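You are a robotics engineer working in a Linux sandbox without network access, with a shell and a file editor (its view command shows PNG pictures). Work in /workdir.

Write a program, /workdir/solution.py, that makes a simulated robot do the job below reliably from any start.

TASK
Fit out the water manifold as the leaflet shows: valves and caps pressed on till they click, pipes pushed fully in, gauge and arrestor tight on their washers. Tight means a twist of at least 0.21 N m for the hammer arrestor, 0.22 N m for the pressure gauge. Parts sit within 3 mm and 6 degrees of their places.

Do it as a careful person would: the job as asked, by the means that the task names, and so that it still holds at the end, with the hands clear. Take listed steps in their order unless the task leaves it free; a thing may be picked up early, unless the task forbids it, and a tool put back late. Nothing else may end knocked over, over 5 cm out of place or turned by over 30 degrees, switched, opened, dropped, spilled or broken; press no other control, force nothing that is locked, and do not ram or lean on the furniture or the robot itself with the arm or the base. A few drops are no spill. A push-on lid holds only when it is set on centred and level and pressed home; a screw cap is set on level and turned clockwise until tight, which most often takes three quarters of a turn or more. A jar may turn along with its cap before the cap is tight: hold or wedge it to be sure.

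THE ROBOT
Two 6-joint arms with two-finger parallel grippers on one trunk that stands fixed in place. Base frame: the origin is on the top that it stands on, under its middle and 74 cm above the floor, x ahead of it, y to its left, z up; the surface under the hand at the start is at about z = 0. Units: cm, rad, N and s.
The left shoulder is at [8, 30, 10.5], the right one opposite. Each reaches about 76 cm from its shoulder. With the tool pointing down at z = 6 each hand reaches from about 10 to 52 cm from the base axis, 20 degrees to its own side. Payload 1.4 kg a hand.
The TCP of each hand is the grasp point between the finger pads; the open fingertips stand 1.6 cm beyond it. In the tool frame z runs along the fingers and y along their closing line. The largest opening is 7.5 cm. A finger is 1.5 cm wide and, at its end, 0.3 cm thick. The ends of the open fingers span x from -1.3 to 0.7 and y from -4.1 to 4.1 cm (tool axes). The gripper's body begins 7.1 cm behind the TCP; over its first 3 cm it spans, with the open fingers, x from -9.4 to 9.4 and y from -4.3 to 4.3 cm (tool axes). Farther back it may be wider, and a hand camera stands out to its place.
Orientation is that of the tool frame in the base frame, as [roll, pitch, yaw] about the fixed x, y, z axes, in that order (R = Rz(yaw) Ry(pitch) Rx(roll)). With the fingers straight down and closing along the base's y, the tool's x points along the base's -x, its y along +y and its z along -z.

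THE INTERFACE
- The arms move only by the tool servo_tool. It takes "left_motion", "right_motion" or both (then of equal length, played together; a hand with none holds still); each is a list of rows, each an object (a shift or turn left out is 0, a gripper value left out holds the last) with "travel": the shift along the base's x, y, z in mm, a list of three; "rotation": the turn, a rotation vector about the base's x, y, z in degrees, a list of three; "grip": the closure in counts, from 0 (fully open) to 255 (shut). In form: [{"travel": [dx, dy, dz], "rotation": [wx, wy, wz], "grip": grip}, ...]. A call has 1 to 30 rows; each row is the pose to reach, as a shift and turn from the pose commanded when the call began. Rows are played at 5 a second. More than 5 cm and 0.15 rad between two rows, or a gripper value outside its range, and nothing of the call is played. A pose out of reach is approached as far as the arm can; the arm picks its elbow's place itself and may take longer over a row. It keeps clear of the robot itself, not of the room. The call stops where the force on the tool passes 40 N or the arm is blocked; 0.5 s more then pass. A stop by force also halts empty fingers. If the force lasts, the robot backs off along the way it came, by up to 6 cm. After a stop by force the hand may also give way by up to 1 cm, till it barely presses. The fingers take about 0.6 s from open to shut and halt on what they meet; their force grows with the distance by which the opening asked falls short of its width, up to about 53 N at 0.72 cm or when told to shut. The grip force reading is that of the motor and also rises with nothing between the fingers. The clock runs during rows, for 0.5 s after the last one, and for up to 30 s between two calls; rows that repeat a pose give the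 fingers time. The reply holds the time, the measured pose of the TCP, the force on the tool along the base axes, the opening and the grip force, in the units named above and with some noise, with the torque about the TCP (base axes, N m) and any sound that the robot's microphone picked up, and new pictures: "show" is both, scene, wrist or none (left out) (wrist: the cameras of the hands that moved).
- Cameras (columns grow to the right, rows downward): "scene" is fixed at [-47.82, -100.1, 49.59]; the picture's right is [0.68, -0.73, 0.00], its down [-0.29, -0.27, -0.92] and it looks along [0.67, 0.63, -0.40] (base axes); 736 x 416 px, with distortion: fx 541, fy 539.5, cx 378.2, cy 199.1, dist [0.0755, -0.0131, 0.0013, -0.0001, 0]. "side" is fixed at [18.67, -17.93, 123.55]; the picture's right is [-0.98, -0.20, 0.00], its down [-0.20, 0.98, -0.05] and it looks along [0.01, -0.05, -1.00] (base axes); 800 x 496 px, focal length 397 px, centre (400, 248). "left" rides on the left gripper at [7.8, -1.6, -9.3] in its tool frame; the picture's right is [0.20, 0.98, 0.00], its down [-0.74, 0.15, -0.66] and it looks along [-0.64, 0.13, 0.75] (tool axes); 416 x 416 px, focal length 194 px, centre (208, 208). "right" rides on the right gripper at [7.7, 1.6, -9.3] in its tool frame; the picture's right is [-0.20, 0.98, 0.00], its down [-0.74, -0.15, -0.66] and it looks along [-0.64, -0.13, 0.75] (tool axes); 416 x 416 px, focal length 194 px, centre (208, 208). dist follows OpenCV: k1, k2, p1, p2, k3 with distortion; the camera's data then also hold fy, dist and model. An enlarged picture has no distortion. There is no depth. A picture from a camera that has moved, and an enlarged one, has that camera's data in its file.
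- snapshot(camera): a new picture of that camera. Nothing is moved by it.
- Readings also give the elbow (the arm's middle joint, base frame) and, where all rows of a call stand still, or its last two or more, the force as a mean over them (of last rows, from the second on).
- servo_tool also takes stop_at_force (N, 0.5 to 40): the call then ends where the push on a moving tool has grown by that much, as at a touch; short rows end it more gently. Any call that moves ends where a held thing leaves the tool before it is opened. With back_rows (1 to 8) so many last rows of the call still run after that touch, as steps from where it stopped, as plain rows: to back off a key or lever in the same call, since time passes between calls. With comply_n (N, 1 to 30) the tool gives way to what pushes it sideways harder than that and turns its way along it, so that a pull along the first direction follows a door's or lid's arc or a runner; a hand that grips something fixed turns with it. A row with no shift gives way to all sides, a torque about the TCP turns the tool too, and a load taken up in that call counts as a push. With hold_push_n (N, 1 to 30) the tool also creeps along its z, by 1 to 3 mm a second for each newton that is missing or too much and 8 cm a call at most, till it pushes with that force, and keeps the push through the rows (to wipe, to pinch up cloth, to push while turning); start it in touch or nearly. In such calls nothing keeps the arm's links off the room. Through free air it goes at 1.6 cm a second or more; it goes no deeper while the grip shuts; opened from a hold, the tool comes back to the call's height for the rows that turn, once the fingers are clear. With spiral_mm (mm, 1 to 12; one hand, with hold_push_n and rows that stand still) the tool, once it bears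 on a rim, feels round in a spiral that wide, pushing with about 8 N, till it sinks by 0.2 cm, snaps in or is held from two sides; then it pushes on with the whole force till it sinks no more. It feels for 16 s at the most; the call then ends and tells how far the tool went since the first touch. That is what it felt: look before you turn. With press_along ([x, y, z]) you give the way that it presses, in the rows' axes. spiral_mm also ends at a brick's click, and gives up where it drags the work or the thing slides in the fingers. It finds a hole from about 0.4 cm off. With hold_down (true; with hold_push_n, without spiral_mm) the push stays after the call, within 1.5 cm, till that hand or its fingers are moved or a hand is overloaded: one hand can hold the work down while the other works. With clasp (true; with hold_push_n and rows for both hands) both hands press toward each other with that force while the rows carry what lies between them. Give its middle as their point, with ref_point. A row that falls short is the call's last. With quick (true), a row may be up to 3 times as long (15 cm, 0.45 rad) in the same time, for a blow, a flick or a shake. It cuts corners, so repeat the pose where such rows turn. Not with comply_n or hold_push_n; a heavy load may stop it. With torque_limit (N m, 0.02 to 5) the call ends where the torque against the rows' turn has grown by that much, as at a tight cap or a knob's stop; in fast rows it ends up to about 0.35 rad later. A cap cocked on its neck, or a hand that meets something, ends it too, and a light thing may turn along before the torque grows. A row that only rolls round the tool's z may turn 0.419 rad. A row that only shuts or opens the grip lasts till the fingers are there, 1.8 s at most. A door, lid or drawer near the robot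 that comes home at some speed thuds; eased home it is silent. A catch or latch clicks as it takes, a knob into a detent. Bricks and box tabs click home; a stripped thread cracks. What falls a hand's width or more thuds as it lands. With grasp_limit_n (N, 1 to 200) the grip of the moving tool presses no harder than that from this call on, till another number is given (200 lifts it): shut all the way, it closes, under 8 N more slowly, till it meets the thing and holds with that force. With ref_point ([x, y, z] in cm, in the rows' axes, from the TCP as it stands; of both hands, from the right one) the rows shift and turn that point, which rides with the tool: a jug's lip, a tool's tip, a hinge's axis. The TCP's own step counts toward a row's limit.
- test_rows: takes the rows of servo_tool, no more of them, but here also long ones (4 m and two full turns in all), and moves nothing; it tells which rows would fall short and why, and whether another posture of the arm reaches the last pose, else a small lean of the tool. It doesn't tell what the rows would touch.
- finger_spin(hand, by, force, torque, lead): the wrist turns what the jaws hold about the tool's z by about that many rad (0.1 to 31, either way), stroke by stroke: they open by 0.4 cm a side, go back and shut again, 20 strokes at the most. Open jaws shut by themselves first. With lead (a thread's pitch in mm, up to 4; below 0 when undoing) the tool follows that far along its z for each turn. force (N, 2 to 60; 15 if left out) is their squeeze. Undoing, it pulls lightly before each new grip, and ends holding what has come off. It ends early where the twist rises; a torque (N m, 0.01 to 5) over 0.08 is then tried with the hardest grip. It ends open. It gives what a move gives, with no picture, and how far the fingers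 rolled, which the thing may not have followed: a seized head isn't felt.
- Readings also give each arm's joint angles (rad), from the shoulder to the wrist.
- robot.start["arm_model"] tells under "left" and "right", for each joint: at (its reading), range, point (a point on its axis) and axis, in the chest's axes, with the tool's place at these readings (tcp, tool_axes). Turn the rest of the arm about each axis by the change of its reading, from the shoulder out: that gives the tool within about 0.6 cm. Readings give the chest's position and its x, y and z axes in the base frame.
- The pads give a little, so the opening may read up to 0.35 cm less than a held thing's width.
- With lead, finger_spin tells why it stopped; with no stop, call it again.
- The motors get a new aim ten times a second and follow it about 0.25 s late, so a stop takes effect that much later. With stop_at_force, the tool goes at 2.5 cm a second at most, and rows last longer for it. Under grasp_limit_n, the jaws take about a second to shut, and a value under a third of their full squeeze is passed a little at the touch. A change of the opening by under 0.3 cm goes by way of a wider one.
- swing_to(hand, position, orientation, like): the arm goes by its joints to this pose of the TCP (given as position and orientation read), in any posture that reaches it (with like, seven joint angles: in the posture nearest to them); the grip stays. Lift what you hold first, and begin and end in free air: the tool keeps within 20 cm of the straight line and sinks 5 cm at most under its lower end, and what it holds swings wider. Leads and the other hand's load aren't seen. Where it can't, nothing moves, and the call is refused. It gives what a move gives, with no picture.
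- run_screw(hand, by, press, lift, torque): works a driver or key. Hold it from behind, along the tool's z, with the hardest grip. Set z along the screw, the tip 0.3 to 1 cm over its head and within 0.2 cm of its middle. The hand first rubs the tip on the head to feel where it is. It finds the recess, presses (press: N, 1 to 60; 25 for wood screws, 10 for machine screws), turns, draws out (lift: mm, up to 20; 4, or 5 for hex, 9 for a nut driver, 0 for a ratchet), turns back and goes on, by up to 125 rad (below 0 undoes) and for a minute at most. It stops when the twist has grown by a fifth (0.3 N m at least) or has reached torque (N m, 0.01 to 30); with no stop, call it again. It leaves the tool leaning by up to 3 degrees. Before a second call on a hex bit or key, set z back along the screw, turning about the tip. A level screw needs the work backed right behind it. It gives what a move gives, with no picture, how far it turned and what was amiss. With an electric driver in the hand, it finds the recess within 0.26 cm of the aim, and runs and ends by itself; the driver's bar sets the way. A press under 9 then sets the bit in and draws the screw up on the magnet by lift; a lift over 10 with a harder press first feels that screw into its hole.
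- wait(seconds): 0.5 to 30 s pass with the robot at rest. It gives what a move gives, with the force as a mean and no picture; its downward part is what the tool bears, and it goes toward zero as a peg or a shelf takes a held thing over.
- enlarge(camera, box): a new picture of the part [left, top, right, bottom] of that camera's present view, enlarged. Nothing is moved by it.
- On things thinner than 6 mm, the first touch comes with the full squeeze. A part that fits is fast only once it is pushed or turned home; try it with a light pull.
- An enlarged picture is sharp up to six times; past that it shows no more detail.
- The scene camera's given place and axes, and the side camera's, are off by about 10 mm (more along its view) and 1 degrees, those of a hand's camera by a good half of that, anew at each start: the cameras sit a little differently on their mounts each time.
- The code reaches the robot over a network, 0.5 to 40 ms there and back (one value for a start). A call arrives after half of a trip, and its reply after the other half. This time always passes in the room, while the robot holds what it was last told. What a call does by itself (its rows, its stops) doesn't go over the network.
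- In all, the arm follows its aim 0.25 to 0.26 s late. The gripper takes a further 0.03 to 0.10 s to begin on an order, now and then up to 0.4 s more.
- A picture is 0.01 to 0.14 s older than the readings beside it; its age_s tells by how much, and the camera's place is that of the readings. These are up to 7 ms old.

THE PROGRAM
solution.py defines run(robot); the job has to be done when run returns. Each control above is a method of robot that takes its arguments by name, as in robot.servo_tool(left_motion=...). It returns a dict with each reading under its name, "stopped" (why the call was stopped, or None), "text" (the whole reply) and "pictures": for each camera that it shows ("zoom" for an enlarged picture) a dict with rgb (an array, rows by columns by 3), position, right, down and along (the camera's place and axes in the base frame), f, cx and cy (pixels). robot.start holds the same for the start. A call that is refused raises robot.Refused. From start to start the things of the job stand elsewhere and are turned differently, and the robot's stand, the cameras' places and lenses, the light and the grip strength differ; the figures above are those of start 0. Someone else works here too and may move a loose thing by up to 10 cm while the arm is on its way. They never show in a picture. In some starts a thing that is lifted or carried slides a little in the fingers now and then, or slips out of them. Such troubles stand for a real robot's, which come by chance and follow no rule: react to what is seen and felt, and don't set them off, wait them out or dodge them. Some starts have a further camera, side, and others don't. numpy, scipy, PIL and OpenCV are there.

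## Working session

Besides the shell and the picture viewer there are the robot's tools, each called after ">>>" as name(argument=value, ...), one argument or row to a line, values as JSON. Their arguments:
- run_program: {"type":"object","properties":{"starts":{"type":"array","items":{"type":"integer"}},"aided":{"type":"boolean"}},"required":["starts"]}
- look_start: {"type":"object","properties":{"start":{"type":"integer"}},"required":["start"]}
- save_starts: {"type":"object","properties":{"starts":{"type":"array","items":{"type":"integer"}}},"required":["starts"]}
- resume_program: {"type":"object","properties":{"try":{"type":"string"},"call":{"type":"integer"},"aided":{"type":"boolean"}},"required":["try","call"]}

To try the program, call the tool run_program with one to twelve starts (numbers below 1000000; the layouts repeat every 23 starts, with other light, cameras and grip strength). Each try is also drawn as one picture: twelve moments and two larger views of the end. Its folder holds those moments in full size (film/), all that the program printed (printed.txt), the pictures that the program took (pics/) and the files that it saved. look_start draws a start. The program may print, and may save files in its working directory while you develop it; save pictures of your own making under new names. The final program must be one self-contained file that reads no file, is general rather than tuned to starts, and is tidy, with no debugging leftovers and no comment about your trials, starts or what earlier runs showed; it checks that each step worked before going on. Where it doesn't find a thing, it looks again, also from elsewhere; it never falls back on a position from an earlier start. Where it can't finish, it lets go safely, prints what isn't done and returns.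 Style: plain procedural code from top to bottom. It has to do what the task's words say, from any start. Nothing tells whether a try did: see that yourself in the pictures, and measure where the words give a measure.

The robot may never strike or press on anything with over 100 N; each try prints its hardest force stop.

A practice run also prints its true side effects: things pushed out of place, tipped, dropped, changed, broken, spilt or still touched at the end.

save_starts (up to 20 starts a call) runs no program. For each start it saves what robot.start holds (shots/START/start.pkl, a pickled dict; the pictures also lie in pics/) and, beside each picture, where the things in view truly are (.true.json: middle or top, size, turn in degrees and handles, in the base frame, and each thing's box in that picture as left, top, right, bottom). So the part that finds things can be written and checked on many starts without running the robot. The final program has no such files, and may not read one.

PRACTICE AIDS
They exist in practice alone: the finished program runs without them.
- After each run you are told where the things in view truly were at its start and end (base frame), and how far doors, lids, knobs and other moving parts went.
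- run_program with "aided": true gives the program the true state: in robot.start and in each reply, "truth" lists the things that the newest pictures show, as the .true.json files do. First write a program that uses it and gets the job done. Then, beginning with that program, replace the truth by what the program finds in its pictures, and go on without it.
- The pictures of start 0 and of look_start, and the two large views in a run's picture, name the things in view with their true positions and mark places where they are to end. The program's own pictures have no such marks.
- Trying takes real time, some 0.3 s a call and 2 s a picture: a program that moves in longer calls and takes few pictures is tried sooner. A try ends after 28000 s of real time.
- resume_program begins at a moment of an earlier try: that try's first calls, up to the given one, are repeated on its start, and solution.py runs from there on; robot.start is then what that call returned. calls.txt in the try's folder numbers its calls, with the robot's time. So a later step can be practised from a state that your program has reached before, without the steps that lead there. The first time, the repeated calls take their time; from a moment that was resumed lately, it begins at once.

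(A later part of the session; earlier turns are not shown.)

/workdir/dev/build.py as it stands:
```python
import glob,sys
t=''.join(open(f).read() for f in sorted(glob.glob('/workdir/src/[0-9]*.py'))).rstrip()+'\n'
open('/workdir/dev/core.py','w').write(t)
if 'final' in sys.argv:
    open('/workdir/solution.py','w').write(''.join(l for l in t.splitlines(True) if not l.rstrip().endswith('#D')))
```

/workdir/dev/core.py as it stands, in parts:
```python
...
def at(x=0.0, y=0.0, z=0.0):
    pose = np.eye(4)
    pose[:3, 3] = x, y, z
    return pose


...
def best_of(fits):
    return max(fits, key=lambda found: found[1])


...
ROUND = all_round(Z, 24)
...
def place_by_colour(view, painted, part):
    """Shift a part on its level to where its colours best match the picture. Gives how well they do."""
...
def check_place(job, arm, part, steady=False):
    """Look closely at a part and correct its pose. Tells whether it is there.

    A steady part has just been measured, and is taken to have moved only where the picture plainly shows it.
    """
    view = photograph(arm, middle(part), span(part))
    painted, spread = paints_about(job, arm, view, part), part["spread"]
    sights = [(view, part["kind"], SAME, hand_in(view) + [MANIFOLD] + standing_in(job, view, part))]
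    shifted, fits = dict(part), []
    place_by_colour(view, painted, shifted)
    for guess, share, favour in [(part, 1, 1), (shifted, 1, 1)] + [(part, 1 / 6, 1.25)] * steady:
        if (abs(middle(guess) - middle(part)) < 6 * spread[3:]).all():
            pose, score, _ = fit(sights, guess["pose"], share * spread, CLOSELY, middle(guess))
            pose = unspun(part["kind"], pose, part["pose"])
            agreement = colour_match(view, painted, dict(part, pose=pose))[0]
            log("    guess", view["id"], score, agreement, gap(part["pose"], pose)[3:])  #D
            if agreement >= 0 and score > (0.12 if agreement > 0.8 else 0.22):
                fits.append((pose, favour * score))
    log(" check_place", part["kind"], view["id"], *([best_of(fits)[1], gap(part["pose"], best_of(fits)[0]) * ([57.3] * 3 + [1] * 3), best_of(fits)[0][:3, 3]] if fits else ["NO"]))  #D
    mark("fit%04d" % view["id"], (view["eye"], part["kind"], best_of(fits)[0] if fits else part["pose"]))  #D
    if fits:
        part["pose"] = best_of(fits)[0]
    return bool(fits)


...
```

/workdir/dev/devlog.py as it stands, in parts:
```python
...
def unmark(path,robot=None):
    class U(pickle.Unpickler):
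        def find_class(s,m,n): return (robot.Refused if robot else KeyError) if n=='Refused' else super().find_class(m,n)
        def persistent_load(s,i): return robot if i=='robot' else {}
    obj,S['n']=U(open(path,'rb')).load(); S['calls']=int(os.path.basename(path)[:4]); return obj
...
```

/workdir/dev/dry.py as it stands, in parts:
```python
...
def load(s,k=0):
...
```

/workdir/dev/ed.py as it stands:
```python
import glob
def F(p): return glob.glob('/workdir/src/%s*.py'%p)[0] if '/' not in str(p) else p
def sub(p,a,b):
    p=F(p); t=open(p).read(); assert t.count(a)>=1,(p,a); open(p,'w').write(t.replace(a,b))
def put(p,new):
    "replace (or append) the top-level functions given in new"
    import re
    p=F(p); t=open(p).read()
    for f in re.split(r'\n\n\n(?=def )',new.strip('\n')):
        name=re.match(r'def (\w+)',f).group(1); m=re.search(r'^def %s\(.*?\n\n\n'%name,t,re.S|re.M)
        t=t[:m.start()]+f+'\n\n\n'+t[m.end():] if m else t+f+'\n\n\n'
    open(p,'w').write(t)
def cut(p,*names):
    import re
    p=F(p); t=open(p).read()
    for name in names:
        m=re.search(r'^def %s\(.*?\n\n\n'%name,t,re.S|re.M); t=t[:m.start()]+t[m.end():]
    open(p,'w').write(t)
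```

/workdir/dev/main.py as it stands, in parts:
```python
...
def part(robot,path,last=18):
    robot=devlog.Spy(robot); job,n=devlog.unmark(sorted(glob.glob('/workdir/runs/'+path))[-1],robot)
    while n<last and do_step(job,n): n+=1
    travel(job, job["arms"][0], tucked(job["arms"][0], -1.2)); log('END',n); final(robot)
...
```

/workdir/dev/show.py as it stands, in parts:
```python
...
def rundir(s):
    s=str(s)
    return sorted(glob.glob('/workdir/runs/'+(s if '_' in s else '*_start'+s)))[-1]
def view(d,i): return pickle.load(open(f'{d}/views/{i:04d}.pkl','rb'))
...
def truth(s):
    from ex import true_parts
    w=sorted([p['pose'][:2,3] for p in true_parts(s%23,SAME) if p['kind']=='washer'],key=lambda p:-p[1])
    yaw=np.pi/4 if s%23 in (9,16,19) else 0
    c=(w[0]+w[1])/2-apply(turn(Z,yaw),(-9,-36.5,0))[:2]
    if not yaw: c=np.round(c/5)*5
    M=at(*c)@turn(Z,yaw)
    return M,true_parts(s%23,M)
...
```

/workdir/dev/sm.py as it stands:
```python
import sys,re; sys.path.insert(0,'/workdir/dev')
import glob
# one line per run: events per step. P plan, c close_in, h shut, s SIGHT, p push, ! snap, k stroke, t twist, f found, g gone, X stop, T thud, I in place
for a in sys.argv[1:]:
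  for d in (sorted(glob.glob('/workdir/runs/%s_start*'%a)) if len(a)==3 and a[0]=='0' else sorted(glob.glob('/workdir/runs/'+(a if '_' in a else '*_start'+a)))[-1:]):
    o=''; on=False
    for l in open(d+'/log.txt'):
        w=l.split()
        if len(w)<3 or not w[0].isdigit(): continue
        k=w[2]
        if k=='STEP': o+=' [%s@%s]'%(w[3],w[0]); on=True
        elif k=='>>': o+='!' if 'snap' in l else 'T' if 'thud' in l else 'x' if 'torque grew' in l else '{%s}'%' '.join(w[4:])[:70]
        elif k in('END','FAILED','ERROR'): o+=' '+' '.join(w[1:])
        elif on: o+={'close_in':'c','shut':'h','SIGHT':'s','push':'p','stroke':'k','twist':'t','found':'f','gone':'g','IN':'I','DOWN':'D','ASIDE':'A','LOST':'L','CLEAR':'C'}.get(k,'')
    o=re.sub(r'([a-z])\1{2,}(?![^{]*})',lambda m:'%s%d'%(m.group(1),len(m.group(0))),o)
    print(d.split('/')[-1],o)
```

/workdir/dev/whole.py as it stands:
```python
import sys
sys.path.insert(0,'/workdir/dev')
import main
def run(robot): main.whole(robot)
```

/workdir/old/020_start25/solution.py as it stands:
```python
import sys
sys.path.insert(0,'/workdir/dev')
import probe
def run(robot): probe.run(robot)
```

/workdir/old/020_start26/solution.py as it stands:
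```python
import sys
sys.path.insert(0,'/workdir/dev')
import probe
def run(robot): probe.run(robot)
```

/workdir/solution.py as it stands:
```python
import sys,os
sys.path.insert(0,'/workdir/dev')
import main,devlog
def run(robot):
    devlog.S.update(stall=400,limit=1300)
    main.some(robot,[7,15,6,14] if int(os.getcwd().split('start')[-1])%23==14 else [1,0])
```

>>> run_program(
  starts=[9,16,42,62,65,78,60,37],
)

```text
start 9: the program ran to its end; ended at 593 s after 752 calls; force stops 0; side effects: none; picture: runs/034_start9/film.png
truly, at the start (base frame, cm): red tee handle middle [26.5, 3.6, 0.9], turned 159.0 degrees; red pipe middle [19.5, 9.4, 0.8], turned -30.0 degrees; red tee handle middle [26.6, 14.9, 0.9], turned 60.0 degrees; red pipe middle [13.4, 0.0, 1.8], turned -45.0 degrees; blue tee handle middle [39.5, -8.4, 0.9], turned -154.0 degrees; blue pipe middle [10.6, 2.8, 1.8], turned -45.0 degrees; blue tee handle middle [30.1, 19.5, 0.9], turned -68.0 degrees; blue pipe middle [8.2, -12.8, 0.8], turned -27.0 degrees; fiber washer middle [59.7, -51.2, 1.8], turned -45.0 degrees; fiber washer middle [64.4, -55.9, 1.7], turned -45.0 degrees; stop valve middle [43.7, -36.4, 3.4], turned -175.0 degrees; stop valve middle [56.9, -45.8, 3.4], turned 150.0 degrees; stop valve middle [46.2, -11.5, 3.4], turned 59.0 degrees; stop valve middle [57.4, -20.4, 3.4], turned -157.0 degrees; blanking cap middle [42.2, -48.5, 1.4], turned -87.0 degrees; blanking cap middle [64.9, -47.4, 1.4], turned -40.0 degrees
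truly, at the end (base frame, cm): red tee handle middle [26.5, 3.6, 0.9], turned 159.0 degrees; red pipe middle [19.5, 9.4, 0.8], turned -30.0 degrees; red tee handle middle [26.6, 14.9, 0.9], turned 60.0 degrees; red pipe middle [13.4, 0.0, 1.8], turned -45.0 degrees; blue tee handle middle [39.5, -8.4, 0.9], turned -154.0 degrees; blue pipe middle [10.6, 2.8, 1.8], turned -45.0 degrees; blue tee handle middle [30.1, 19.5, 0.9], turned -68.0 degrees; blue pipe middle [8.2, -12.8, 0.8], turned -27.0 degrees; fiber washer middle [57.6, -36.5, 5.7], turned -30.0 degrees; fiber washer middle [27.3, -6.1, 5.7], turned 45.0 degrees; stop valve middle [43.7, -36.4, 3.4], turned -175.0 degrees; stop valve middle [12.4, 13.3, 3.4], turned -91.0 degrees; stop valve middle [46.2, -11.5, 3.4], turned 59.0 degrees; stop valve middle [57.4, -20.4, 3.4], turned -157.0 degrees; blanking cap middle [42.2, -48.5, 1.4], turned -87.0 degrees; blanking cap middle [64.9, -47.4, 1.4], turned -40.0 degrees
[]

start 16: the program ran to its end; ended at 362 s after 304 calls; force stops 0; side effects: none; picture: runs/034_start16/film.png
truly, at the start (base frame, cm): red tee handle middle [38.7, 14.4, 0.9], turned -31.0 degrees; red pipe middle [24.0, 7.8, 0.8], turned -21.0 degrees; red tee handle middle [24.9, 23.2, 0.9], turned 113.0 degrees; red pipe middle [11.8, -13.0, 0.8], turned -51.0 degrees; blue tee handle middle [38.2, 5.6, 0.9], turned -138.0 degrees; blue pipe middle [10.6, 2.8, 1.8], turned -45.0 degrees; blue tee handle middle [46.0, 16.0, 0.9], turned 172.0 degrees; blue pipe middle [24.7, 0.0, 0.8], turned -39.0 degrees; fiber washer middle [59.7, -51.2, 1.8], turned -45.0 degrees; fiber washer middle [64.2, -55.3, 1.8], turned -43.0 degrees; stop valve middle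 [77.6, -55.1, 3.4], turned -137.0 degrees; stop valve middle [53.3, -47.9, 3.4], turned 42.0 degrees; stop valve middle [36.6, -45.5, 3.4], turned -119.0 degrees; stop valve middle [74.5, -40.6, 3.4], turned 2.0 degrees; blanking cap middle [58.5, -24.1, 1.4], turned -122.0 degrees; blanking cap middle [69.4, -27.4, 1.4], turned 137.0 degrees
truly, at the end (base frame, cm): red tee handle middle [38.7, 14.4, 0.9], turned -31.0 degrees; red pipe middle [24.0, 7.8, 0.8], turned -21.0 degrees; red tee handle middle [24.9, 23.2, 0.9], turned 113.0 degrees; red pipe middle [11.8, -13.0, 0.8], turned -51.0 degrees; blue tee handle middle [38.2, 5.6, 0.9], turned -138.0 degrees; blue pipe middle [10.6, 2.8, 1.8], turned -45.0 degrees; blue tee handle middle [46.0, 16.0, 0.9], turned 172.0 degrees; blue pipe middle [24.7, 0.0, 0.8], turned -39.0 degrees; fiber washer middle [57.6, -36.4, 5.7], turned -16.0 degrees; fiber washer middle [27.3, -6.0, 5.7], turned 46.0 degrees; stop valve middle [77.6, -55.1, 3.4], turned -137.0 degrees; stop valve middle [53.3, -47.9, 3.4], turned 42.0 degrees; stop valve middle [36.6, -45.5, 3.4], turned -119.0 degrees; stop valve middle [74.5, -40.6, 3.4], turned 2.0 degrees; blanking cap middle [58.5, -24.1, 1.4], turned -122.0 degrees; blanking cap middle [69.4, -27.4, 1.4], turned 137.0 degrees
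[]

start 42: the program ran to its end; ended at 439 s after 368 calls; force stops 0; side effects: none; picture: runs/034_start42/film.png
truly, at the start (base frame, cm): red tee handle middle [15.5, 14.0, 0.9], turned 57.0 degrees; red pipe middle [21.3, 9.1, 0.8], turned -53.0 degrees; red tee handle middle [27.0, -16.4, 0.9], turned 117.0 degrees; red pipe middle [13.4, 0.0, 1.8], turned -45.0 degrees; blue tee handle middle [21.0, -12.6, 0.9], turned 1.0 degrees; blue pipe middle [10.6, 2.8, 1.8], turned -45.0 degrees; blue tee handle middle [45.2, 3.4, 0.9], turned 100.0 degrees; blue pipe middle [24.1, 3.2, 0.8], turned -27.0 degrees; fiber washer middle [59.7, -51.2, 1.8], turned -45.0 degrees; fiber washer middle [64.1, -55.6, 1.8], turned -45.0 degrees; stop valve middle [76.8, -37.1, 3.4], turned 178.0 degrees; stop valve middle [34.8, -32.0, 3.4], turned -164.0 degrees; stop valve middle [60.3, -59.9, 3.4], turned -144.0 degrees; stop valve middle [53.8, -19.0, 3.4], turned 104.0 degrees; blanking cap middle [38.7, -4.5, 1.4], turned -48.0 degrees; blanking cap middle [48.7, -54.5, 1.4], turned 103.0 degrees
truly, at the end (base frame, cm): red tee handle middle [15.5, 14.0, 0.9], turned 57.0 degrees; red pipe middle [21.3, 9.1, 0.8], turned -53.0 degrees; red tee handle middle [27.0, -16.4, 0.9], turned 117.0 degrees; red pipe middle [13.4, 0.0, 1.8], turned -45.0 degrees; blue tee handle middle [21.0, -12.6, 0.9], turned 1.0 degrees; blue pipe middle [10.6, 2.8, 1.8], turned -45.0 degrees; blue tee handle middle [45.2, 3.4, 0.9], turned 100.0 degrees; blue pipe middle [24.1, 3.2, 0.8], turned -27.0 degrees; fiber washer middle [57.6, -36.5, 5.7], turned -30.0 degrees; fiber washer middle [27.2, -6.0, 5.7], turned 30.0 degrees; stop valve middle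 [76.8, -37.1, 3.4], turned 178.0 degrees; stop valve middle [34.8, -32.0, 3.4], turned -164.0 degrees; stop valve middle [60.3, -60.2, 3.4], turned -138.0 degrees; stop valve middle [53.8, -19.0, 3.4], turned 104.0 degrees; blanking cap middle [38.7, -4.5, 1.4], turned -48.0 degrees; blanking cap middle [48.7, -54.5, 1.4], turned 103.0 degrees
[]

start 62: the program ran to its end; ended at 383 s after 319 calls; force stops 0; side effects: none; picture: runs/034_start62/film.png
truly, at the start (base frame, cm): red tee handle middle [38.7, 14.4, 0.9], turned -31.0 degrees; red pipe middle [24.0, 7.8, 0.8], turned -21.0 degrees; red tee handle middle [24.9, 23.2, 0.9], turned 113.0 degrees; red pipe middle [11.8, -13.0, 0.8], turned -51.0 degrees; blue tee handle middle [38.2, 5.6, 0.9], turned -138.0 degrees; blue pipe middle [10.6, 2.8, 1.8], turned -45.0 degrees; blue tee handle middle [46.0, 16.0, 0.9], turned 172.0 degrees; blue pipe middle [24.7, 0.0, 0.8], turned -39.0 degrees; fiber washer middle [59.7, -51.2, 1.8], turned -45.0 degrees; fiber washer middle [64.2, -55.3, 1.8], turned -43.0 degrees; stop valve middle [77.6, -55.1, 3.4], turned -137.0 degrees; stop valve middle [53.3, -47.9, 3.4], turned 42.0 degrees; stop valve middle [36.6, -45.5, 3.4], turned -119.0 degrees; stop valve middle [74.5, -40.6, 3.4], turned 2.0 degrees; blanking cap middle [58.5, -24.1, 1.4], turned -122.0 degrees; blanking cap middle [69.4, -27.4, 1.4], turned 137.0 degrees
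truly, at the end (base frame, cm): red tee handle middle [38.7, 14.4, 0.9], turned -31.0 degrees; red pipe middle [24.0, 7.8, 0.8], turned -21.0 degrees; red tee handle middle [24.9, 23.2, 0.9], turned 113.0 degrees; red pipe middle [11.8, -13.0, 0.8], turned -51.0 degrees; blue tee handle middle [38.2, 5.6, 0.9], turned -138.0 degrees; blue pipe middle [10.6, 2.8, 1.8], turned -45.0 degrees; blue tee handle middle [46.0, 16.0, 0.9], turned 172.0 degrees; blue pipe middle [24.7, 0.0, 0.8], turned -39.0 degrees; fiber washer middle [57.6, -36.4, 5.7], turned -15.0 degrees; fiber washer middle [27.3, -6.1, 5.7], turned 46.0 degrees; stop valve middle [77.6, -55.1, 3.4], turned -137.0 degrees; stop valve middle [53.3, -47.9, 3.4], turned 42.0 degrees; stop valve middle [36.6, -45.5, 3.4], turned -119.0 degrees; stop valve middle [74.5, -40.6, 3.4], turned 2.0 degrees; blanking cap middle [58.5, -24.1, 1.4], turned -122.0 degrees; blanking cap middle [69.4, -27.4, 1.4], turned 137.0 degrees
[]

start 65: the program ran to its end; ended at 499 s after 453 calls; force stops 0; side effects: none; picture: runs/034_start65/film.png
truly, at the start (base frame, cm): red tee handle middle [15.5, 14.0, 0.9], turned 57.0 degrees; red pipe middle [21.3, 9.1, 0.8], turned -53.0 degrees; red tee handle middle [27.0, -16.4, 0.9], turned 117.0 degrees; red pipe middle [13.4, 0.0, 1.8], turned -45.0 degrees; blue tee handle middle [21.0, -12.6, 0.9], turned 1.0 degrees; blue pipe middle [10.6, 2.8, 1.8], turned -45.0 degrees; blue tee handle middle [45.2, 3.4, 0.9], turned 100.0 degrees; blue pipe middle [24.1, 3.2, 0.8], turned -27.0 degrees; fiber washer middle [59.7, -51.2, 1.8], turned -45.0 degrees; fiber washer middle [64.1, -55.6, 1.8], turned -45.0 degrees; stop valve middle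 [76.8, -37.1, 3.4], turned 178.0 degrees; stop valve middle [34.8, -32.0, 3.4], turned -164.0 degrees; stop valve middle [60.3, -59.9, 3.4], turned -144.0 degrees; stop valve middle [53.8, -19.0, 3.4], turned 104.0 degrees; blanking cap middle [38.7, -4.5, 1.4], turned -48.0 degrees; blanking cap middle [48.7, -54.5, 1.4], turned 103.0 degrees
truly, at the end (base frame, cm): red tee handle middle [15.5, 14.0, 0.9], turned 57.0 degrees; red pipe middle [21.3, 9.1, 0.8], turned -53.0 degrees; red tee handle middle [27.0, -16.4, 0.9], turned 117.0 degrees; red pipe middle [13.4, 0.0, 1.8], turned -45.0 degrees; blue tee handle middle [21.0, -12.6, 0.9], turned 1.0 degrees; blue pipe middle [10.6, 2.8, 1.8], turned -45.0 degrees; blue tee handle middle [45.2, 3.4, 0.9], turned 100.0 degrees; blue pipe middle [24.1, 3.2, 0.8], turned -27.0 degrees; fiber washer middle [57.6, -36.4, 5.7], turned -60.0 degrees; fiber washer middle [27.3, -6.0, 5.7], turned 31.0 degrees; stop valve middle [76.8, -37.1, 3.4], turned 178.0 degrees; stop valve middle [34.8, -32.0, 3.4], turned -164.0 degrees; stop valve middle [60.3, -60.2, 3.4], turned -137.0 degrees; stop valve middle [53.8, -19.0, 3.4], turned 104.0 degrees; blanking cap middle [38.7, -4.5, 1.4], turned -48.0 degrees; blanking cap middle [48.7, -54.5, 1.4], turned 103.0 degrees
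[]

start 78: the program ran to its end; ended at 588 s after 712 calls; force stops 0; side effects: none; picture: runs/034_start78/film.png
truly, at the start (base frame, cm): red tee handle middle [26.5, 3.6, 0.9], turned 159.0 degrees; red pipe middle [19.5, 9.4, 0.8], turned -30.0 degrees; red tee handle middle [26.6, 14.9, 0.9], turned 60.0 degrees; red pipe middle [13.4, 0.0, 1.8], turned -45.0 degrees; blue tee handle middle [39.5, -8.4, 0.9], turned -154.0 degrees; blue pipe middle [10.6, 2.8, 1.8], turned -45.0 degrees; blue tee handle middle [30.1, 19.5, 0.9], turned -68.0 degrees; blue pipe middle [8.2, -12.8, 0.8], turned -27.0 degrees; fiber washer middle [59.7, -51.2, 1.8], turned -45.0 degrees; fiber washer middle [64.4, -55.9, 1.7], turned -45.0 degrees; stop valve middle [43.7, -36.4, 3.4], turned -175.0 degrees; stop valve middle [56.9, -45.8, 3.4], turned 150.0 degrees; stop valve middle [46.2, -11.5, 3.4], turned 59.0 degrees; stop valve middle [57.4, -20.4, 3.4], turned -157.0 degrees; blanking cap middle [42.2, -48.5, 1.4], turned -87.0 degrees; blanking cap middle [64.9, -47.4, 1.4], turned -40.0 degrees
truly, at the end (base frame, cm): red tee handle middle [26.5, 3.6, 0.9], turned 159.0 degrees; red pipe middle [19.5, 9.4, 0.8], turned -30.0 degrees; red tee handle middle [26.6, 14.9, 0.9], turned 60.0 degrees; red pipe middle [13.4, 0.0, 1.8], turned -45.0 degrees; blue tee handle middle [39.5, -8.4, 0.9], turned -154.0 degrees; blue pipe middle [10.6, 2.8, 1.8], turned -45.0 degrees; blue tee handle middle [30.1, 19.5, 0.9], turned -68.0 degrees; blue pipe middle [8.2, -12.8, 0.8], turned -27.0 degrees; fiber washer middle [57.6, -36.4, 5.7], turned -15.0 degrees; fiber washer middle [27.2, -6.1, 5.7], turned -16.0 degrees; stop valve middle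 [43.7, -36.4, 3.4], turned -175.0 degrees; stop valve middle [12.2, 13.3, 3.4], turned -90.0 degrees; stop valve middle [46.2, -11.5, 3.4], turned 59.0 degrees; stop valve middle [57.4, -20.4, 3.4], turned -157.0 degrees; blanking cap middle [42.2, -48.5, 1.4], turned -87.0 degrees; blanking cap middle [64.9, -47.4, 1.4], turned -40.0 degrees
[]

start 60: the program ran to its end; ended at 523 s after 926 calls; force stops 0; side effects: none; picture: runs/034_start60/film.png
truly, at the start (base frame, cm): red tee handle middle [36.6, 2.9, 0.9], turned -167.0 degrees; red pipe middle [33.5, 16.7, 0.8], turned -117.0 degrees; red tee handle middle [10.9, 20.0, 0.9], turned 93.0 degrees; red pipe middle [20.6, -2.6, 0.8], turned -100.0 degrees; blue tee handle middle [11.1, 12.3, 0.9], turned 126.0 degrees; blue pipe middle [24.5, 9.5, 1.8], turned -90.0 degrees; blue tee handle middle [41.8, -14.2, 0.9], turned 179.0 degrees; blue pipe middle [15.9, -7.8, 0.8], turned -77.0 degrees; fiber washer middle [21.0, -63.4, 1.8], turned -90.0 degrees; fiber washer middle [21.0, -69.6, 1.8], turned -90.0 degrees; stop valve middle [18.1, -36.0, 3.4], turned -91.0 degrees; stop valve middle [11.6, -50.5, 3.4], turned -82.0 degrees; stop valve middle [33.2, -77.8, 3.4], turned 95.0 degrees; stop valve middle [39.5, -62.8, 3.4], turned -138.0 degrees; blanking cap middle [14.5, -44.3, 1.4], turned -66.0 degrees; blanking cap middle [38.9, -56.2, 1.4], turned -30.0 degrees
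truly, at the end (base frame, cm): red tee handle middle [30.0, -26.1, 11.9], turned 90.0 degrees; red pipe middle [33.5, 16.7, 0.8], turned -117.0 degrees; red tee handle middle [30.0, -15.3, 11.9], turned -90.0 degrees; red pipe middle [20.6, -2.6, 0.8], turned -100.0 degrees; blue tee handle middle [11.1, -2.7, 0.9], turned 91.0 degrees; blue pipe middle [24.5, 9.5, 1.8], turned -90.0 degrees; blue tee handle middle [41.8, -14.2, 0.9], turned 179.0 degrees; blue pipe middle [15.9, -7.8, 0.8], turned -77.0 degrees; fiber washer middle [21.0, -63.4, 1.8], turned -90.0 degrees; fiber washer middle [21.0, -69.6, 1.8], turned -90.0 degrees; stop valve middle [18.1, -36.0, 3.4], turned -91.0 degrees; stop valve middle [28.8, -26.1, 8.8], turned -90.0 degrees; stop valve middle [28.8, -15.3, 8.8], turned -90.0 degrees; stop valve middle [40.9, -60.7, 1.3], turned 178.0 degrees; blanking cap middle [14.5, -44.3, 1.4], turned -66.0 degrees; blanking cap middle [39.1, -55.6, 1.4], turned -25.0 degrees
[]

start 37: the program ran to its end; ended at 397 s after 576 calls; force stops 0; side effects: none; picture: runs/034_start37/film.png
truly, at the start (base frame, cm): red tee handle middle [36.6, 2.9, 0.9], turned -167.0 degrees; red pipe middle [33.5, 16.7, 0.8], turned -117.0 degrees; red tee handle middle [10.9, 20.0, 0.9], turned 93.0 degrees; red pipe middle [20.6, -2.6, 0.8], turned -100.0 degrees; blue tee handle middle [11.1, 12.3, 0.9], turned 126.0 degrees; blue pipe middle [24.5, 9.5, 1.8], turned -90.0 degrees; blue tee handle middle [41.8, -14.2, 0.9], turned 179.0 degrees; blue pipe middle [15.9, -7.8, 0.8], turned -77.0 degrees; fiber washer middle [21.0, -63.4, 1.8], turned -90.0 degrees; fiber washer middle [21.0, -69.6, 1.8], turned -90.0 degrees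; stop valve middle [18.1, -36.0, 3.4], turned -91.0 degrees; stop valve middle [11.6, -50.5, 3.4], turned -82.0 degrees; stop valve middle [33.2, -77.8, 3.4], turned 95.0 degrees; stop valve middle [39.5, -62.8, 3.4], turned -138.0 degrees; blanking cap middle [14.5, -44.3, 1.4], turned -66.0 degrees; blanking cap middle [38.9, -56.2, 1.4], turned -30.0 degrees
truly, at the end (base frame, cm): red tee handle middle [30.0, -26.1, 11.9], turned 90.0 degrees; red pipe middle [33.5, 16.7, 0.8], turned -117.0 degrees; red tee handle middle [30.0, -15.3, 11.9], turned 90.0 degrees; red pipe middle [20.6, -2.6, 0.8], turned -100.0 degrees; blue tee handle middle [11.1, 12.3, 0.9], turned 126.0 degrees; blue pipe middle [24.5, 9.5, 1.8], turned -90.0 degrees; blue tee handle middle [41.8, -14.2, 0.9], turned 179.0 degrees; blue pipe middle [15.9, -7.8, 0.8], turned -77.0 degrees; fiber washer middle [21.0, -63.4, 1.8], turned -90.0 degrees; fiber washer middle [21.0, -69.6, 1.8], turned -90.0 degrees; stop valve middle [18.1, -36.0, 3.4], turned -91.0 degrees; stop valve middle [28.8, -26.1, 8.8], turned -90.0 degrees; stop valve middle [33.2, -77.8, 3.4], turned 95.0 degrees; stop valve middle [28.8, -15.3, 8.8], turned -90.0 degrees; blanking cap middle [14.5, -44.3, 1.4], turned -66.0 degrees; blanking cap middle [38.9, -56.2, 1.4], turned -30.0 degrees
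[]
```

```bash
cd /workdir; python dev/sm.py 034 | sed -E 's/( [0-9.]+ ERROR travel)+/ E/g; s/hand out of reach, approached as far as the arm can: row [0-9]+ \(row [0-9]*/OOR/g' | cut -c1-700
```

```text
034_start16  [1@161]c4hssppsI [0@217]chD [0@255]cchssp3sI 362.0 END [] 95.506
034_start37  [7@201]chssp!psI [15@240]cchssp5sI [6@282]chDf [6@314]chss!psI [14@381]chD [14@502]chssp6sI 396.9 END [] 54.756
034_start42  [1@214]chssp3sI [0@254]fc [0@273] [0@285]gc4hD [0@315]chssp4sI 438.5 END [] 191.211
034_start60  [7@203]chssp!psI [15@240]chssp5sI [6@281]f [6@340]chD [6@370]chssp!psI [14@407]{left OOR} [14@507]{left OOR} [14@693]CcchD [14@763]chD [14@878]chssp6sI 523.3 END [] 87.267
034_start62  [1@172]c3hssp3sI [0@228]cchD [0@261]c4hssp3sI 382.3 END [] 98.736
034_start65  [1@247]chD [1@285]c3hs3p6sI [0@345]c [0@364]c4hD [0@394]chssp4sI 498.7 END [] 137.489
034_start78  E [1@275]CcchD [1@321]fcchs3p3sI [0@380]f [0@535]chD [0@578]chssp3sI 587.7 END [] 166.961
034_start9  E [1@292]CcchD [1@338]c3hs3p3sI [0@394]f [0@609]chD [0@641]chssp4sI 592.9 END [] 158.809
```

```bash
cd /workdir && cp dev/whole.py solution.py; W=170 dev/lg 60 281 372 'guess|calibrate|  fix|follow|plan ' | head -40; grep -E "found|gone" runs/034_start60/log.txt | grep -E "valve|cap|gauge|arrestor" | cut -c1-90; echo; W=170 dev/lg 65 345 394 'guess|calibrate|  fix|follow|plan ' | head -32
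```

```text
 281 230.0 IN PLACE handle 110 0.434 0.434 0.934 [-0.02 0.34 0.18 -0. -0.01 -0.07]
 281 230.0 STEP 6 valve 14.7
 321 230.0 MOVE valve right 2.8 3.389 True [10.1 -34.96 3.39] [-0. -0. 1.] [-0.69 0.82 1.01 1.33 0.01 -1.99]
 322 233.1 travel right [-0.69 0.77 0.85 1.48 0.02 -1.99] [0.89 12.36 0.66]
 328 239.3 check_place valve 114 0.242 [-0. -0. -6.26 0.02 0.04 0.04] [10.39 -33.75 0.04]
 331 246.4 check_place valve 115 NO
 333 250.1 check_place valve 116 NO
 333 250.1 travel right [-0.58 0.59 1.1 1.29 0.13 -1.52] [0. 6.25 0.]
 340 253.2 found valve [12.11 -34.05 1.21] 122
 340 253.2 STEP 6 valve 14.7
 348 253.2 MOVE valve right 2.8 11.992 False [3.26 -47.98 3.39] [-0. 0. 1.] [-1.33 1.03 0.82 1.15 -0.67 1.8]
 348 253.2 travel right [-1.33 1.05 0.57 1.38 -0.67 1.8] [3.76 17.07 3.26]
 354 269.6 check_place valve 125 0.545 [-0.01 0.01 -0.29 -0.08 0.18 0.01] [1.98 -47.91 0.01]
 358 280.5 check_place valve 126 0.67 [0. 0. 0.34 -0.15 -0.02 -0.02] [1.83 -47.94 -0.02]
 358 280.5 close_in [0.01 0.03 -0.01] [-0.1 -1. 1.5]
 359 282.0 shut 2.7
 361 285.9 check_hold valve 127 0.532 0.529 [-0.11 -0.12 0.01 0.01 -0. -0.02] [-2.83 0.02 3.76] 2.7
 361 285.9 travel right [-1.08 0.58 1.55 1.41 0.62 -0.9] [8.09 24.25 3.53]
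 364 299.9 check_hold valve 128 0.562 0.558 [0.02 -0.18 0.11 -0.01 -0.01 -0.01] [-2.85 0.01 3.75] 2.7
 366 303.2 DOWN [-21. -33. 0.] [0.01 -0. 0. 0.17 0.13 0.07]
 370 307.7 check_place valve 129 0.527 [0. -0. 0. 0.23 0.16 0.11] [-20.77 -32.84 0.11]
 370 307.7 STEP 6 valve 14.7
 129  118.2  found  arrestor [ 7.25 54.09 -0.09] 36
 149  126.7  found  gauge [16.81 -2.82 -0.1 ] 54
 150  126.7  found  valve [ 10.37 -33.79  -0.03] 55
 151  126.7  found  cap [  8.9  -26.18  -0.01] 56
 159  130.1  found  valve [  2.06 -48.09  -0.15] 63
 170  137.4  found  valve [-17.26 -20.39  -0.07] 69
 171  137.4  found  cap [-15.63 -14.28   0.  ] 70
 172  137.4  found  cap [-33.   -70.33   1.2 ] 71
 182  141.1  found  valve [-10.69  -6.04   0.04] 75
 340  253.2  found  valve [ 12.11 -34.05   1.21] 122

 345 320.5 IN PLACE washer 141 0.566 0.566 0.655 [0. 0.06 -0. 0.03 0. -0.07]
 345 320.5 STEP 0 washer 21.5
 348 320.5 MOVE washer right 3.2 26.809 False [-8.86 -39.81 1.59] [-0. 0. 1.] [-0.38 0.97 1.01 0.34 0.13 0.18]
 350 320.5 travel right [-0.38 0.95 0.94 0.43 0.13 0.18] [11.5 2.54 8.45]
 356 360.5 check_place washer 145 0.443 [-0.29 0.63 0. -0.23 0.15 0.09] [-9.09 -39.66 1.43]
 359 365.1 check_place washer 146 0.7 [-1.39 -0.31 0.02 0.12 0.02 0.04] [-8.97 -39.64 1.48]
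 359 365.1 close_in [-0.74 0.03 -0.15] [1. 0.3 2.5]
 362 370.8 check_place washer 147 NO
 364 373.0 check_place washer 148 0.437 [1.32 0.1 -0.01 0.06 0.08 0.] [-8.91 -39.57 1.48]
 364 373.0 STEP 0 washer 21.5
 364 373.0 MOVE washer right 3.2 32.409 False [-8.91 -39.57 1.73] [-0. -0.01 1.] [-0.42 1.05 0.79 0.56 -0.09 -0.04]
 366 373.0 travel right [-0.42 1.06 0.68 0.67 -0.09 -0.04] [2.16 15.74 6.07]
 371 412.3 check_place washer 150 0.425 [-0.96 -0.58 0.01 -0.01 -0.08 0.04] [-8.91 -39.64 2.02]
 374 419.1 check_place washer 151 0.481 [-0.78 -0.02 0. -0.2 -0.08 0.05] [-9.11 -39.73 2.06]
 374 419.1 close_in [-0.38 0.37 -0.28] [5.5 -2.6 0.7]
 377 425.4 check_place washer 152 0.448 [0.54 0.46 -0.01 -0.11 0. -0.1] [-9.23 -39.73 1.96]
 377 425.4 close_in [-0.61 -0.37 -0.32] [-3.4 2.6 2.9]
 380 430.6 check_place washer 153 0.433 [0.11 0.43 -0.01 0.23 0.09 -0.03] [-9. -39.64 1.93]
 380 430.6 close_in [-0.52 -0.26 -0.25] [1.3 -1.1 4.]
 383 435.6 check_place washer 154 0.511 [-0.04 -0.45 0.01 0.05 0. 0.04] [-8.95 -39.63 1.97]
 383 435.6 close_in [-0.15 0.17 -0.17] [0.1 -0.6 2.1]
 384 437.1 shut 3.08
 387 440.6 travel right [-0.46 0.18 1.93 0.77 -0.12 -0.36] [9.79 6.48 2.41]
 390 450.7 DOWN [-20.85 -12.15 1.08] [0.01 0. 0. -0.09 0.25 -0.06]
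 394 455.0 check_place washer 155 0.571 [-0.01 -0. 0. 0.16 0.1 0.12] [-20.84 -11.9 0.05]
 394 455.0 STEP 0 washer 21.5
```

```bash
cd /workdir && python dev/show.py 60 55 114 115 116; W=170 dev/lg 60 322 333 'calibrate|plan ' | head -30
```

```text
 322 233.1 travel right [-0.69 0.77 0.85 1.48 0.02 -1.99] [0.89 12.36 0.66]
 323 238.0 follow 18 miss [-3. 0. -3. 6. 1. -7.] way [-1. 1. -0. -0. 0. -1.] lag [5. 5. 10. 10. 11. 7.] [0.6 -0.3 1.9] -0.03
 326 239.3 guess 112 white gauge 0.082 0.171 0.154 29.644 [-2.44 -24.15 2.79] [0.8 -0.6 0.] [0. -0.]
 326 239.3 guess 112 white gauge 0.087 -0.269 0.003 -0.856 [2.66 -22.01 1.52] [-0.5 -0.76 0.41] [-0.2 -0.35]
 326 239.3 guess 112 white gauge 0.077 0.067 0.155 9.925 [2.79 -23.53 2.48] [-0.6 -0.8 -0.] [0. 0.]
 326 239.3 guess 112 white gauge 0.044 0.488 0.062 31.288 [0.26 -22.15 2.54] [-0.16 -0.99 -0.] [0. 0.]
 326 239.3 guess 112 white gauge 0.051 -0.275 0.001 -0.206 [-0.09 -21.58 2.52] [0.51 -0.86 -0.] [-0. 0.]
 326 239.3 guess 112 white gauge 0.038 -0.03 0.011 -0.312 [1.23 -21.61 1.43] [-0.12 -0.9 0.41] [-0.11 -0.4]
 326 239.3 guess 112 white gauge 0.024 0.0 0.0 0.0 [0.42 -21.26 2.64] [0.23 -0.97 -0.] [-0. 0.]
 326 239.3 guess 112 white gauge 0.044 -0.256 0.011 -2.944 [-2.12 -22.72 1.43] [0.71 -0.58 0.41] [0.29 -0.29]
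 327 239.3 guess 113 brass valve 0.556 0.741 0.32 215.731 [10.43 -33.69 0.02] [-0. -0. 1.] [-0.73 -0.68]
 327 239.3 guess 113 brass valve 0.557 0.749 0.319 216.925 [10.42 -33.71 0.03] [-0. -0. 1.] [-0.74 -0.68]
 327 239.3 guess 113 brass valve 0.25 0.727 0.325 191.781 [8.85 -30.02 1.] [0.24 -0.68 0.7] [0.94 0.33]
 327 239.3 guess 113 brass valve 0.232 0.71 0.32 188.275 [8.84 -30.11 1.13] [0.25 -0.67 0.7] [0.94 0.35]
 327 239.3 guess 113 brass valve 0.554 0.735 0.321 214.744 [10.44 -33.7 0.04] [0. -0. 1.] [-0.73 -0.68]
 328 239.3 guess 114 0.242 0.192 [0.02 0.04 0.04]
 328 239.3 guess 114 0.239 0.193 [0.02 0.04 0.04]
 328 239.3 check_place valve 114 0.242 [-0. -0. -6.26 0.02 0.04 0.04] [10.39 -33.75 0.04]
 330 246.4 follow 21 miss [0. -21. 4. 15. 6. 4.] way [-0. -0. 1. -1. 0. -0.] lag [4. 5. 10. 10. 11. 6.] [2. -2.2 2.6] 0.02
 331 246.4 guess 115 0.04 -0.142 [0.43 0.23 0.02]
 331 246.4 guess 115 0.071 0.16 [-0.37 1.08 -0.01]
 331 246.4 guess 115 0.039 -0.15 [0.23 0.16 0.03]
 331 246.4 check_place valve 115 NO
 332 250.1 follow 14 miss [1. 6. 0. 1. 1. -1.] way [0. -1. -0. 0. 0. 0.] lag [4. 5. 10. 10. 11. 6.] [-3.4 3.2 -4.3] 0.04
 333 250.1 guess 116 0.038 -0.586 [-0.35 -0.16 -0.07]
 333 250.1 guess 116 0.063 0.167 [1.78 2.62 -0.26]
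 333 250.1 check_place valve 116 NO
 333 250.1 travel right [-0.58 0.59 1.1 1.29 0.13 -1.52] [0. 6.25 0.]
```

View /workdir/v/a.png

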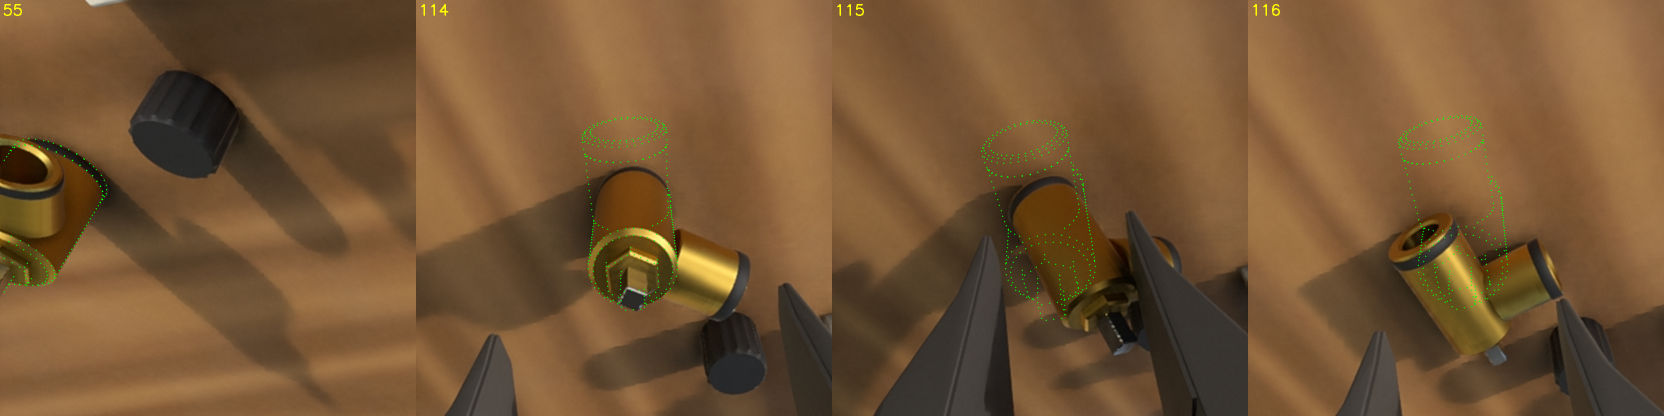

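```bash
cd /workdir && python - <<'E'
import sys; sys.path.insert(0,'dev')
from ed import *
sub(78,'''    shifted, fits = dict(part), []
    place_by_colour(view, painted, shifted)
    for guess, share, favour in [(part, 1, 1), (shifted, 1, 1)] + [(part, 1 / 6, 1.25)] * steady:
''','''    shifted, fits, stand = dict(part), [], at(*part["pose"][:3, 3])
    place_by_colour(view, painted, shifted)
    guesses = [(part, 1, 1), (shifted, 1, 1)] + [(part, 1 / 6, 1.25)] * steady
    if part["kind"] == "valve" and not steady:
        guesses += [(dict(part, pose=stand @ yaw @ inv(stand) @ part["pose"]), 1, 0.8) for yaw in ROUND[2::2]]
    for guess, share, favour in guesses:
        if favour < 1 and fits and best_of(fits)[1] > 0.42:
            break
''')
E
python dev/build.py; cat > /tmp/e.py <<'E'
import sys; sys.path.insert(0,'/workdir/dev')
from dry import *
for s in (42,65):
    M,T=show.truth(s)
    print([(p['pose'][:2,3],round(np.degrees(np.arctan2(p['pose'][1,0],p['pose'][0,0])))) for p in T if p['kind']=='valve' and p['pose'][1,3]<-30 and p['pose'][0,3]<0])
    for f in sorted(glob.glob(show.rundir(s)+'/marks/*_job.pkl')):
        job,n=devlog.unmark(f)
        print(f[-12:],[(p['pose'][:3,3],round(np.degrees(np.arctan2(p['pose'][1,0],p['pose'][0,0])))) for p in job['parts'] if p['kind']=='valve' and p['pose'][1,3]<-30 and p['pose'][0,3]<0])
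# offline re-check of the badly turned valve
job=load('034_start60',2); part=[p for p in job['parts'] if p['kind']=='valve' and norm(p['pose'][:2,3]-(10.4,-33.8))<2][0]
v=show.view(show.rundir(60),114); core.photograph=lambda *a:v; devlog.S['echo']=True
check_place(job,job['arms'][0],part)
E
python /tmp/e.py | sed 's/array//g' | grep -v guess; W=150 dev/lg 42 254 315 'guess|calibrate|  fix|follow|plan |travel' | head -24; python dev/show.py 65 145r 146r 147r 151
```

```text
[(([-14.92, -41.15]), 171)]
0214_job.pkl [(([-14.89, -41.36,   0.  ]), -3)]
0254_job.pkl [(([-14.89, -41.36,   0.  ]), -3)]
0273_job.pkl [(([-14.89, -41.36,   0.  ]), -3)]
0285_job.pkl [(([-14.89, -41.36,   0.  ]), -3)]
0315_job.pkl [(([-14.89, -41.36,   0.  ]), -3)]
[(([-14.92, -41.15]), 171)]
0247_job.pkl [(([-14.82, -41.4 ,  -0.09]), -3)]
0285_job.pkl [(([-14.82, -41.4 ,  -0.09]), -3)]
0345_job.pkl [(([-14.82, -41.4 ,  -0.09]), -3)]
0364_job.pkl [(([-14.82, -41.4 ,  -0.09]), -3)]
0394_job.pkl [(([-14.82, -41.4 ,  -0.09]), -3)]
 check_place valve 114 0.45397587361542613 [   0.01    0.02 -124.91    0.03    0.07    0.02] [ 10.4  -33.72   0.02]
 254 223.4 IN PLACE washer 115 0.517 0.517 0.584 [0.05 0.06 0. -0.03 -0.04 -0.06]
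 254 223.4 STEP 0 washer 21.5
 257 223.4 MOVE washer right 3.2 26.832 False [-8.93 -39.84 1.62] [-0.01 0.01 1.] [-0.38 0.96 1.02 0.33 0.12 0.17]
 263 262.7 found washer [-5.61 -56.87 1.6] 117
 265 262.7 check_place washer 119 0.423 [-2.33 -0.14 0.02 -0.07 0.13 0.15] [-9. -39.71 1.51]
 268 268.1 check_place washer 120 0.671 [0.45 0.25 -0.01 0.01 0.03 0.08] [-8.99 -39.68 1.59]
 268 268.1 close_in [-0.9 0.01 -0.25] [5.2 -2.6 0.3]
 271 272.0 check_place washer 121 NO
 273 274.3 check_place washer 122 0.354 [1.44 -0.45 -0. -0.15 -0.07 -0.08] [-9.14 -39.74 1.51]
 273 274.3 STEP 0 washer 21.5
 273 274.3 MOVE washer right 3.2 32.53 False [-9.14 -39.74 1.76] [-0. -0. 1.] [-0.34 0.99 0.96 0.4 0.35 0.38]
 280 309.9 check_place washer 125 0.442 [-0.9 0.47 0. 0.19 0.11 -0.03] [-8.95 -39.63 1.98]
 283 314.4 check_place washer 126 NO
 285 317.2 check_place washer 127 0.435 [-0.42 0.02 0. -0. -0.05 0.08] [-8.95 -39.68 2.06]
 285 317.2 STEP 0 washer 21.5
 285 317.2 MOVE washer right 3.2 33.31 False [-8.95 -39.68 1.81] [-0.02 -0.01 -1.] [-0.43 1.02 0.86 0.5 -0.09 -0.05]
 290 354.7 gone washer [-5.61 -56.87 1.6] 128 -0.261
 292 354.7 check_place washer 130 0.372 [0.68 -0.45 0. -0.24 -0.04 0.01] [-9.18 -39.72 2.07]
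 295 359.6 check_place washer 131 0.431 [0.09 0.19 -0. -0.1 -0.06 -0.13] [-9.28 -39.78 1.94]
 295 359.6 close_in [-0.47 -0.09 -0.27] [-1.1 1.2 2.8]
 298 365.5 check_place washer 132 0.524 [-0.7 -0.5 0.01 0.2 0.02 -0.07] [-9.08 -39.75 1.87]
 298 365.5 close_in [-0.59 -0.17 -0.1] [-7. 2.8 1.8]
 301 371.2 check_place washer 133 0.434 [0.23 0.92 -0.02 0.13 0.07 0.06] [-8.95 -39.68 1.93]
 301 371.2 close_in [-0.47 0.11 -0.02] [1.1 -0.6 4.3]
```

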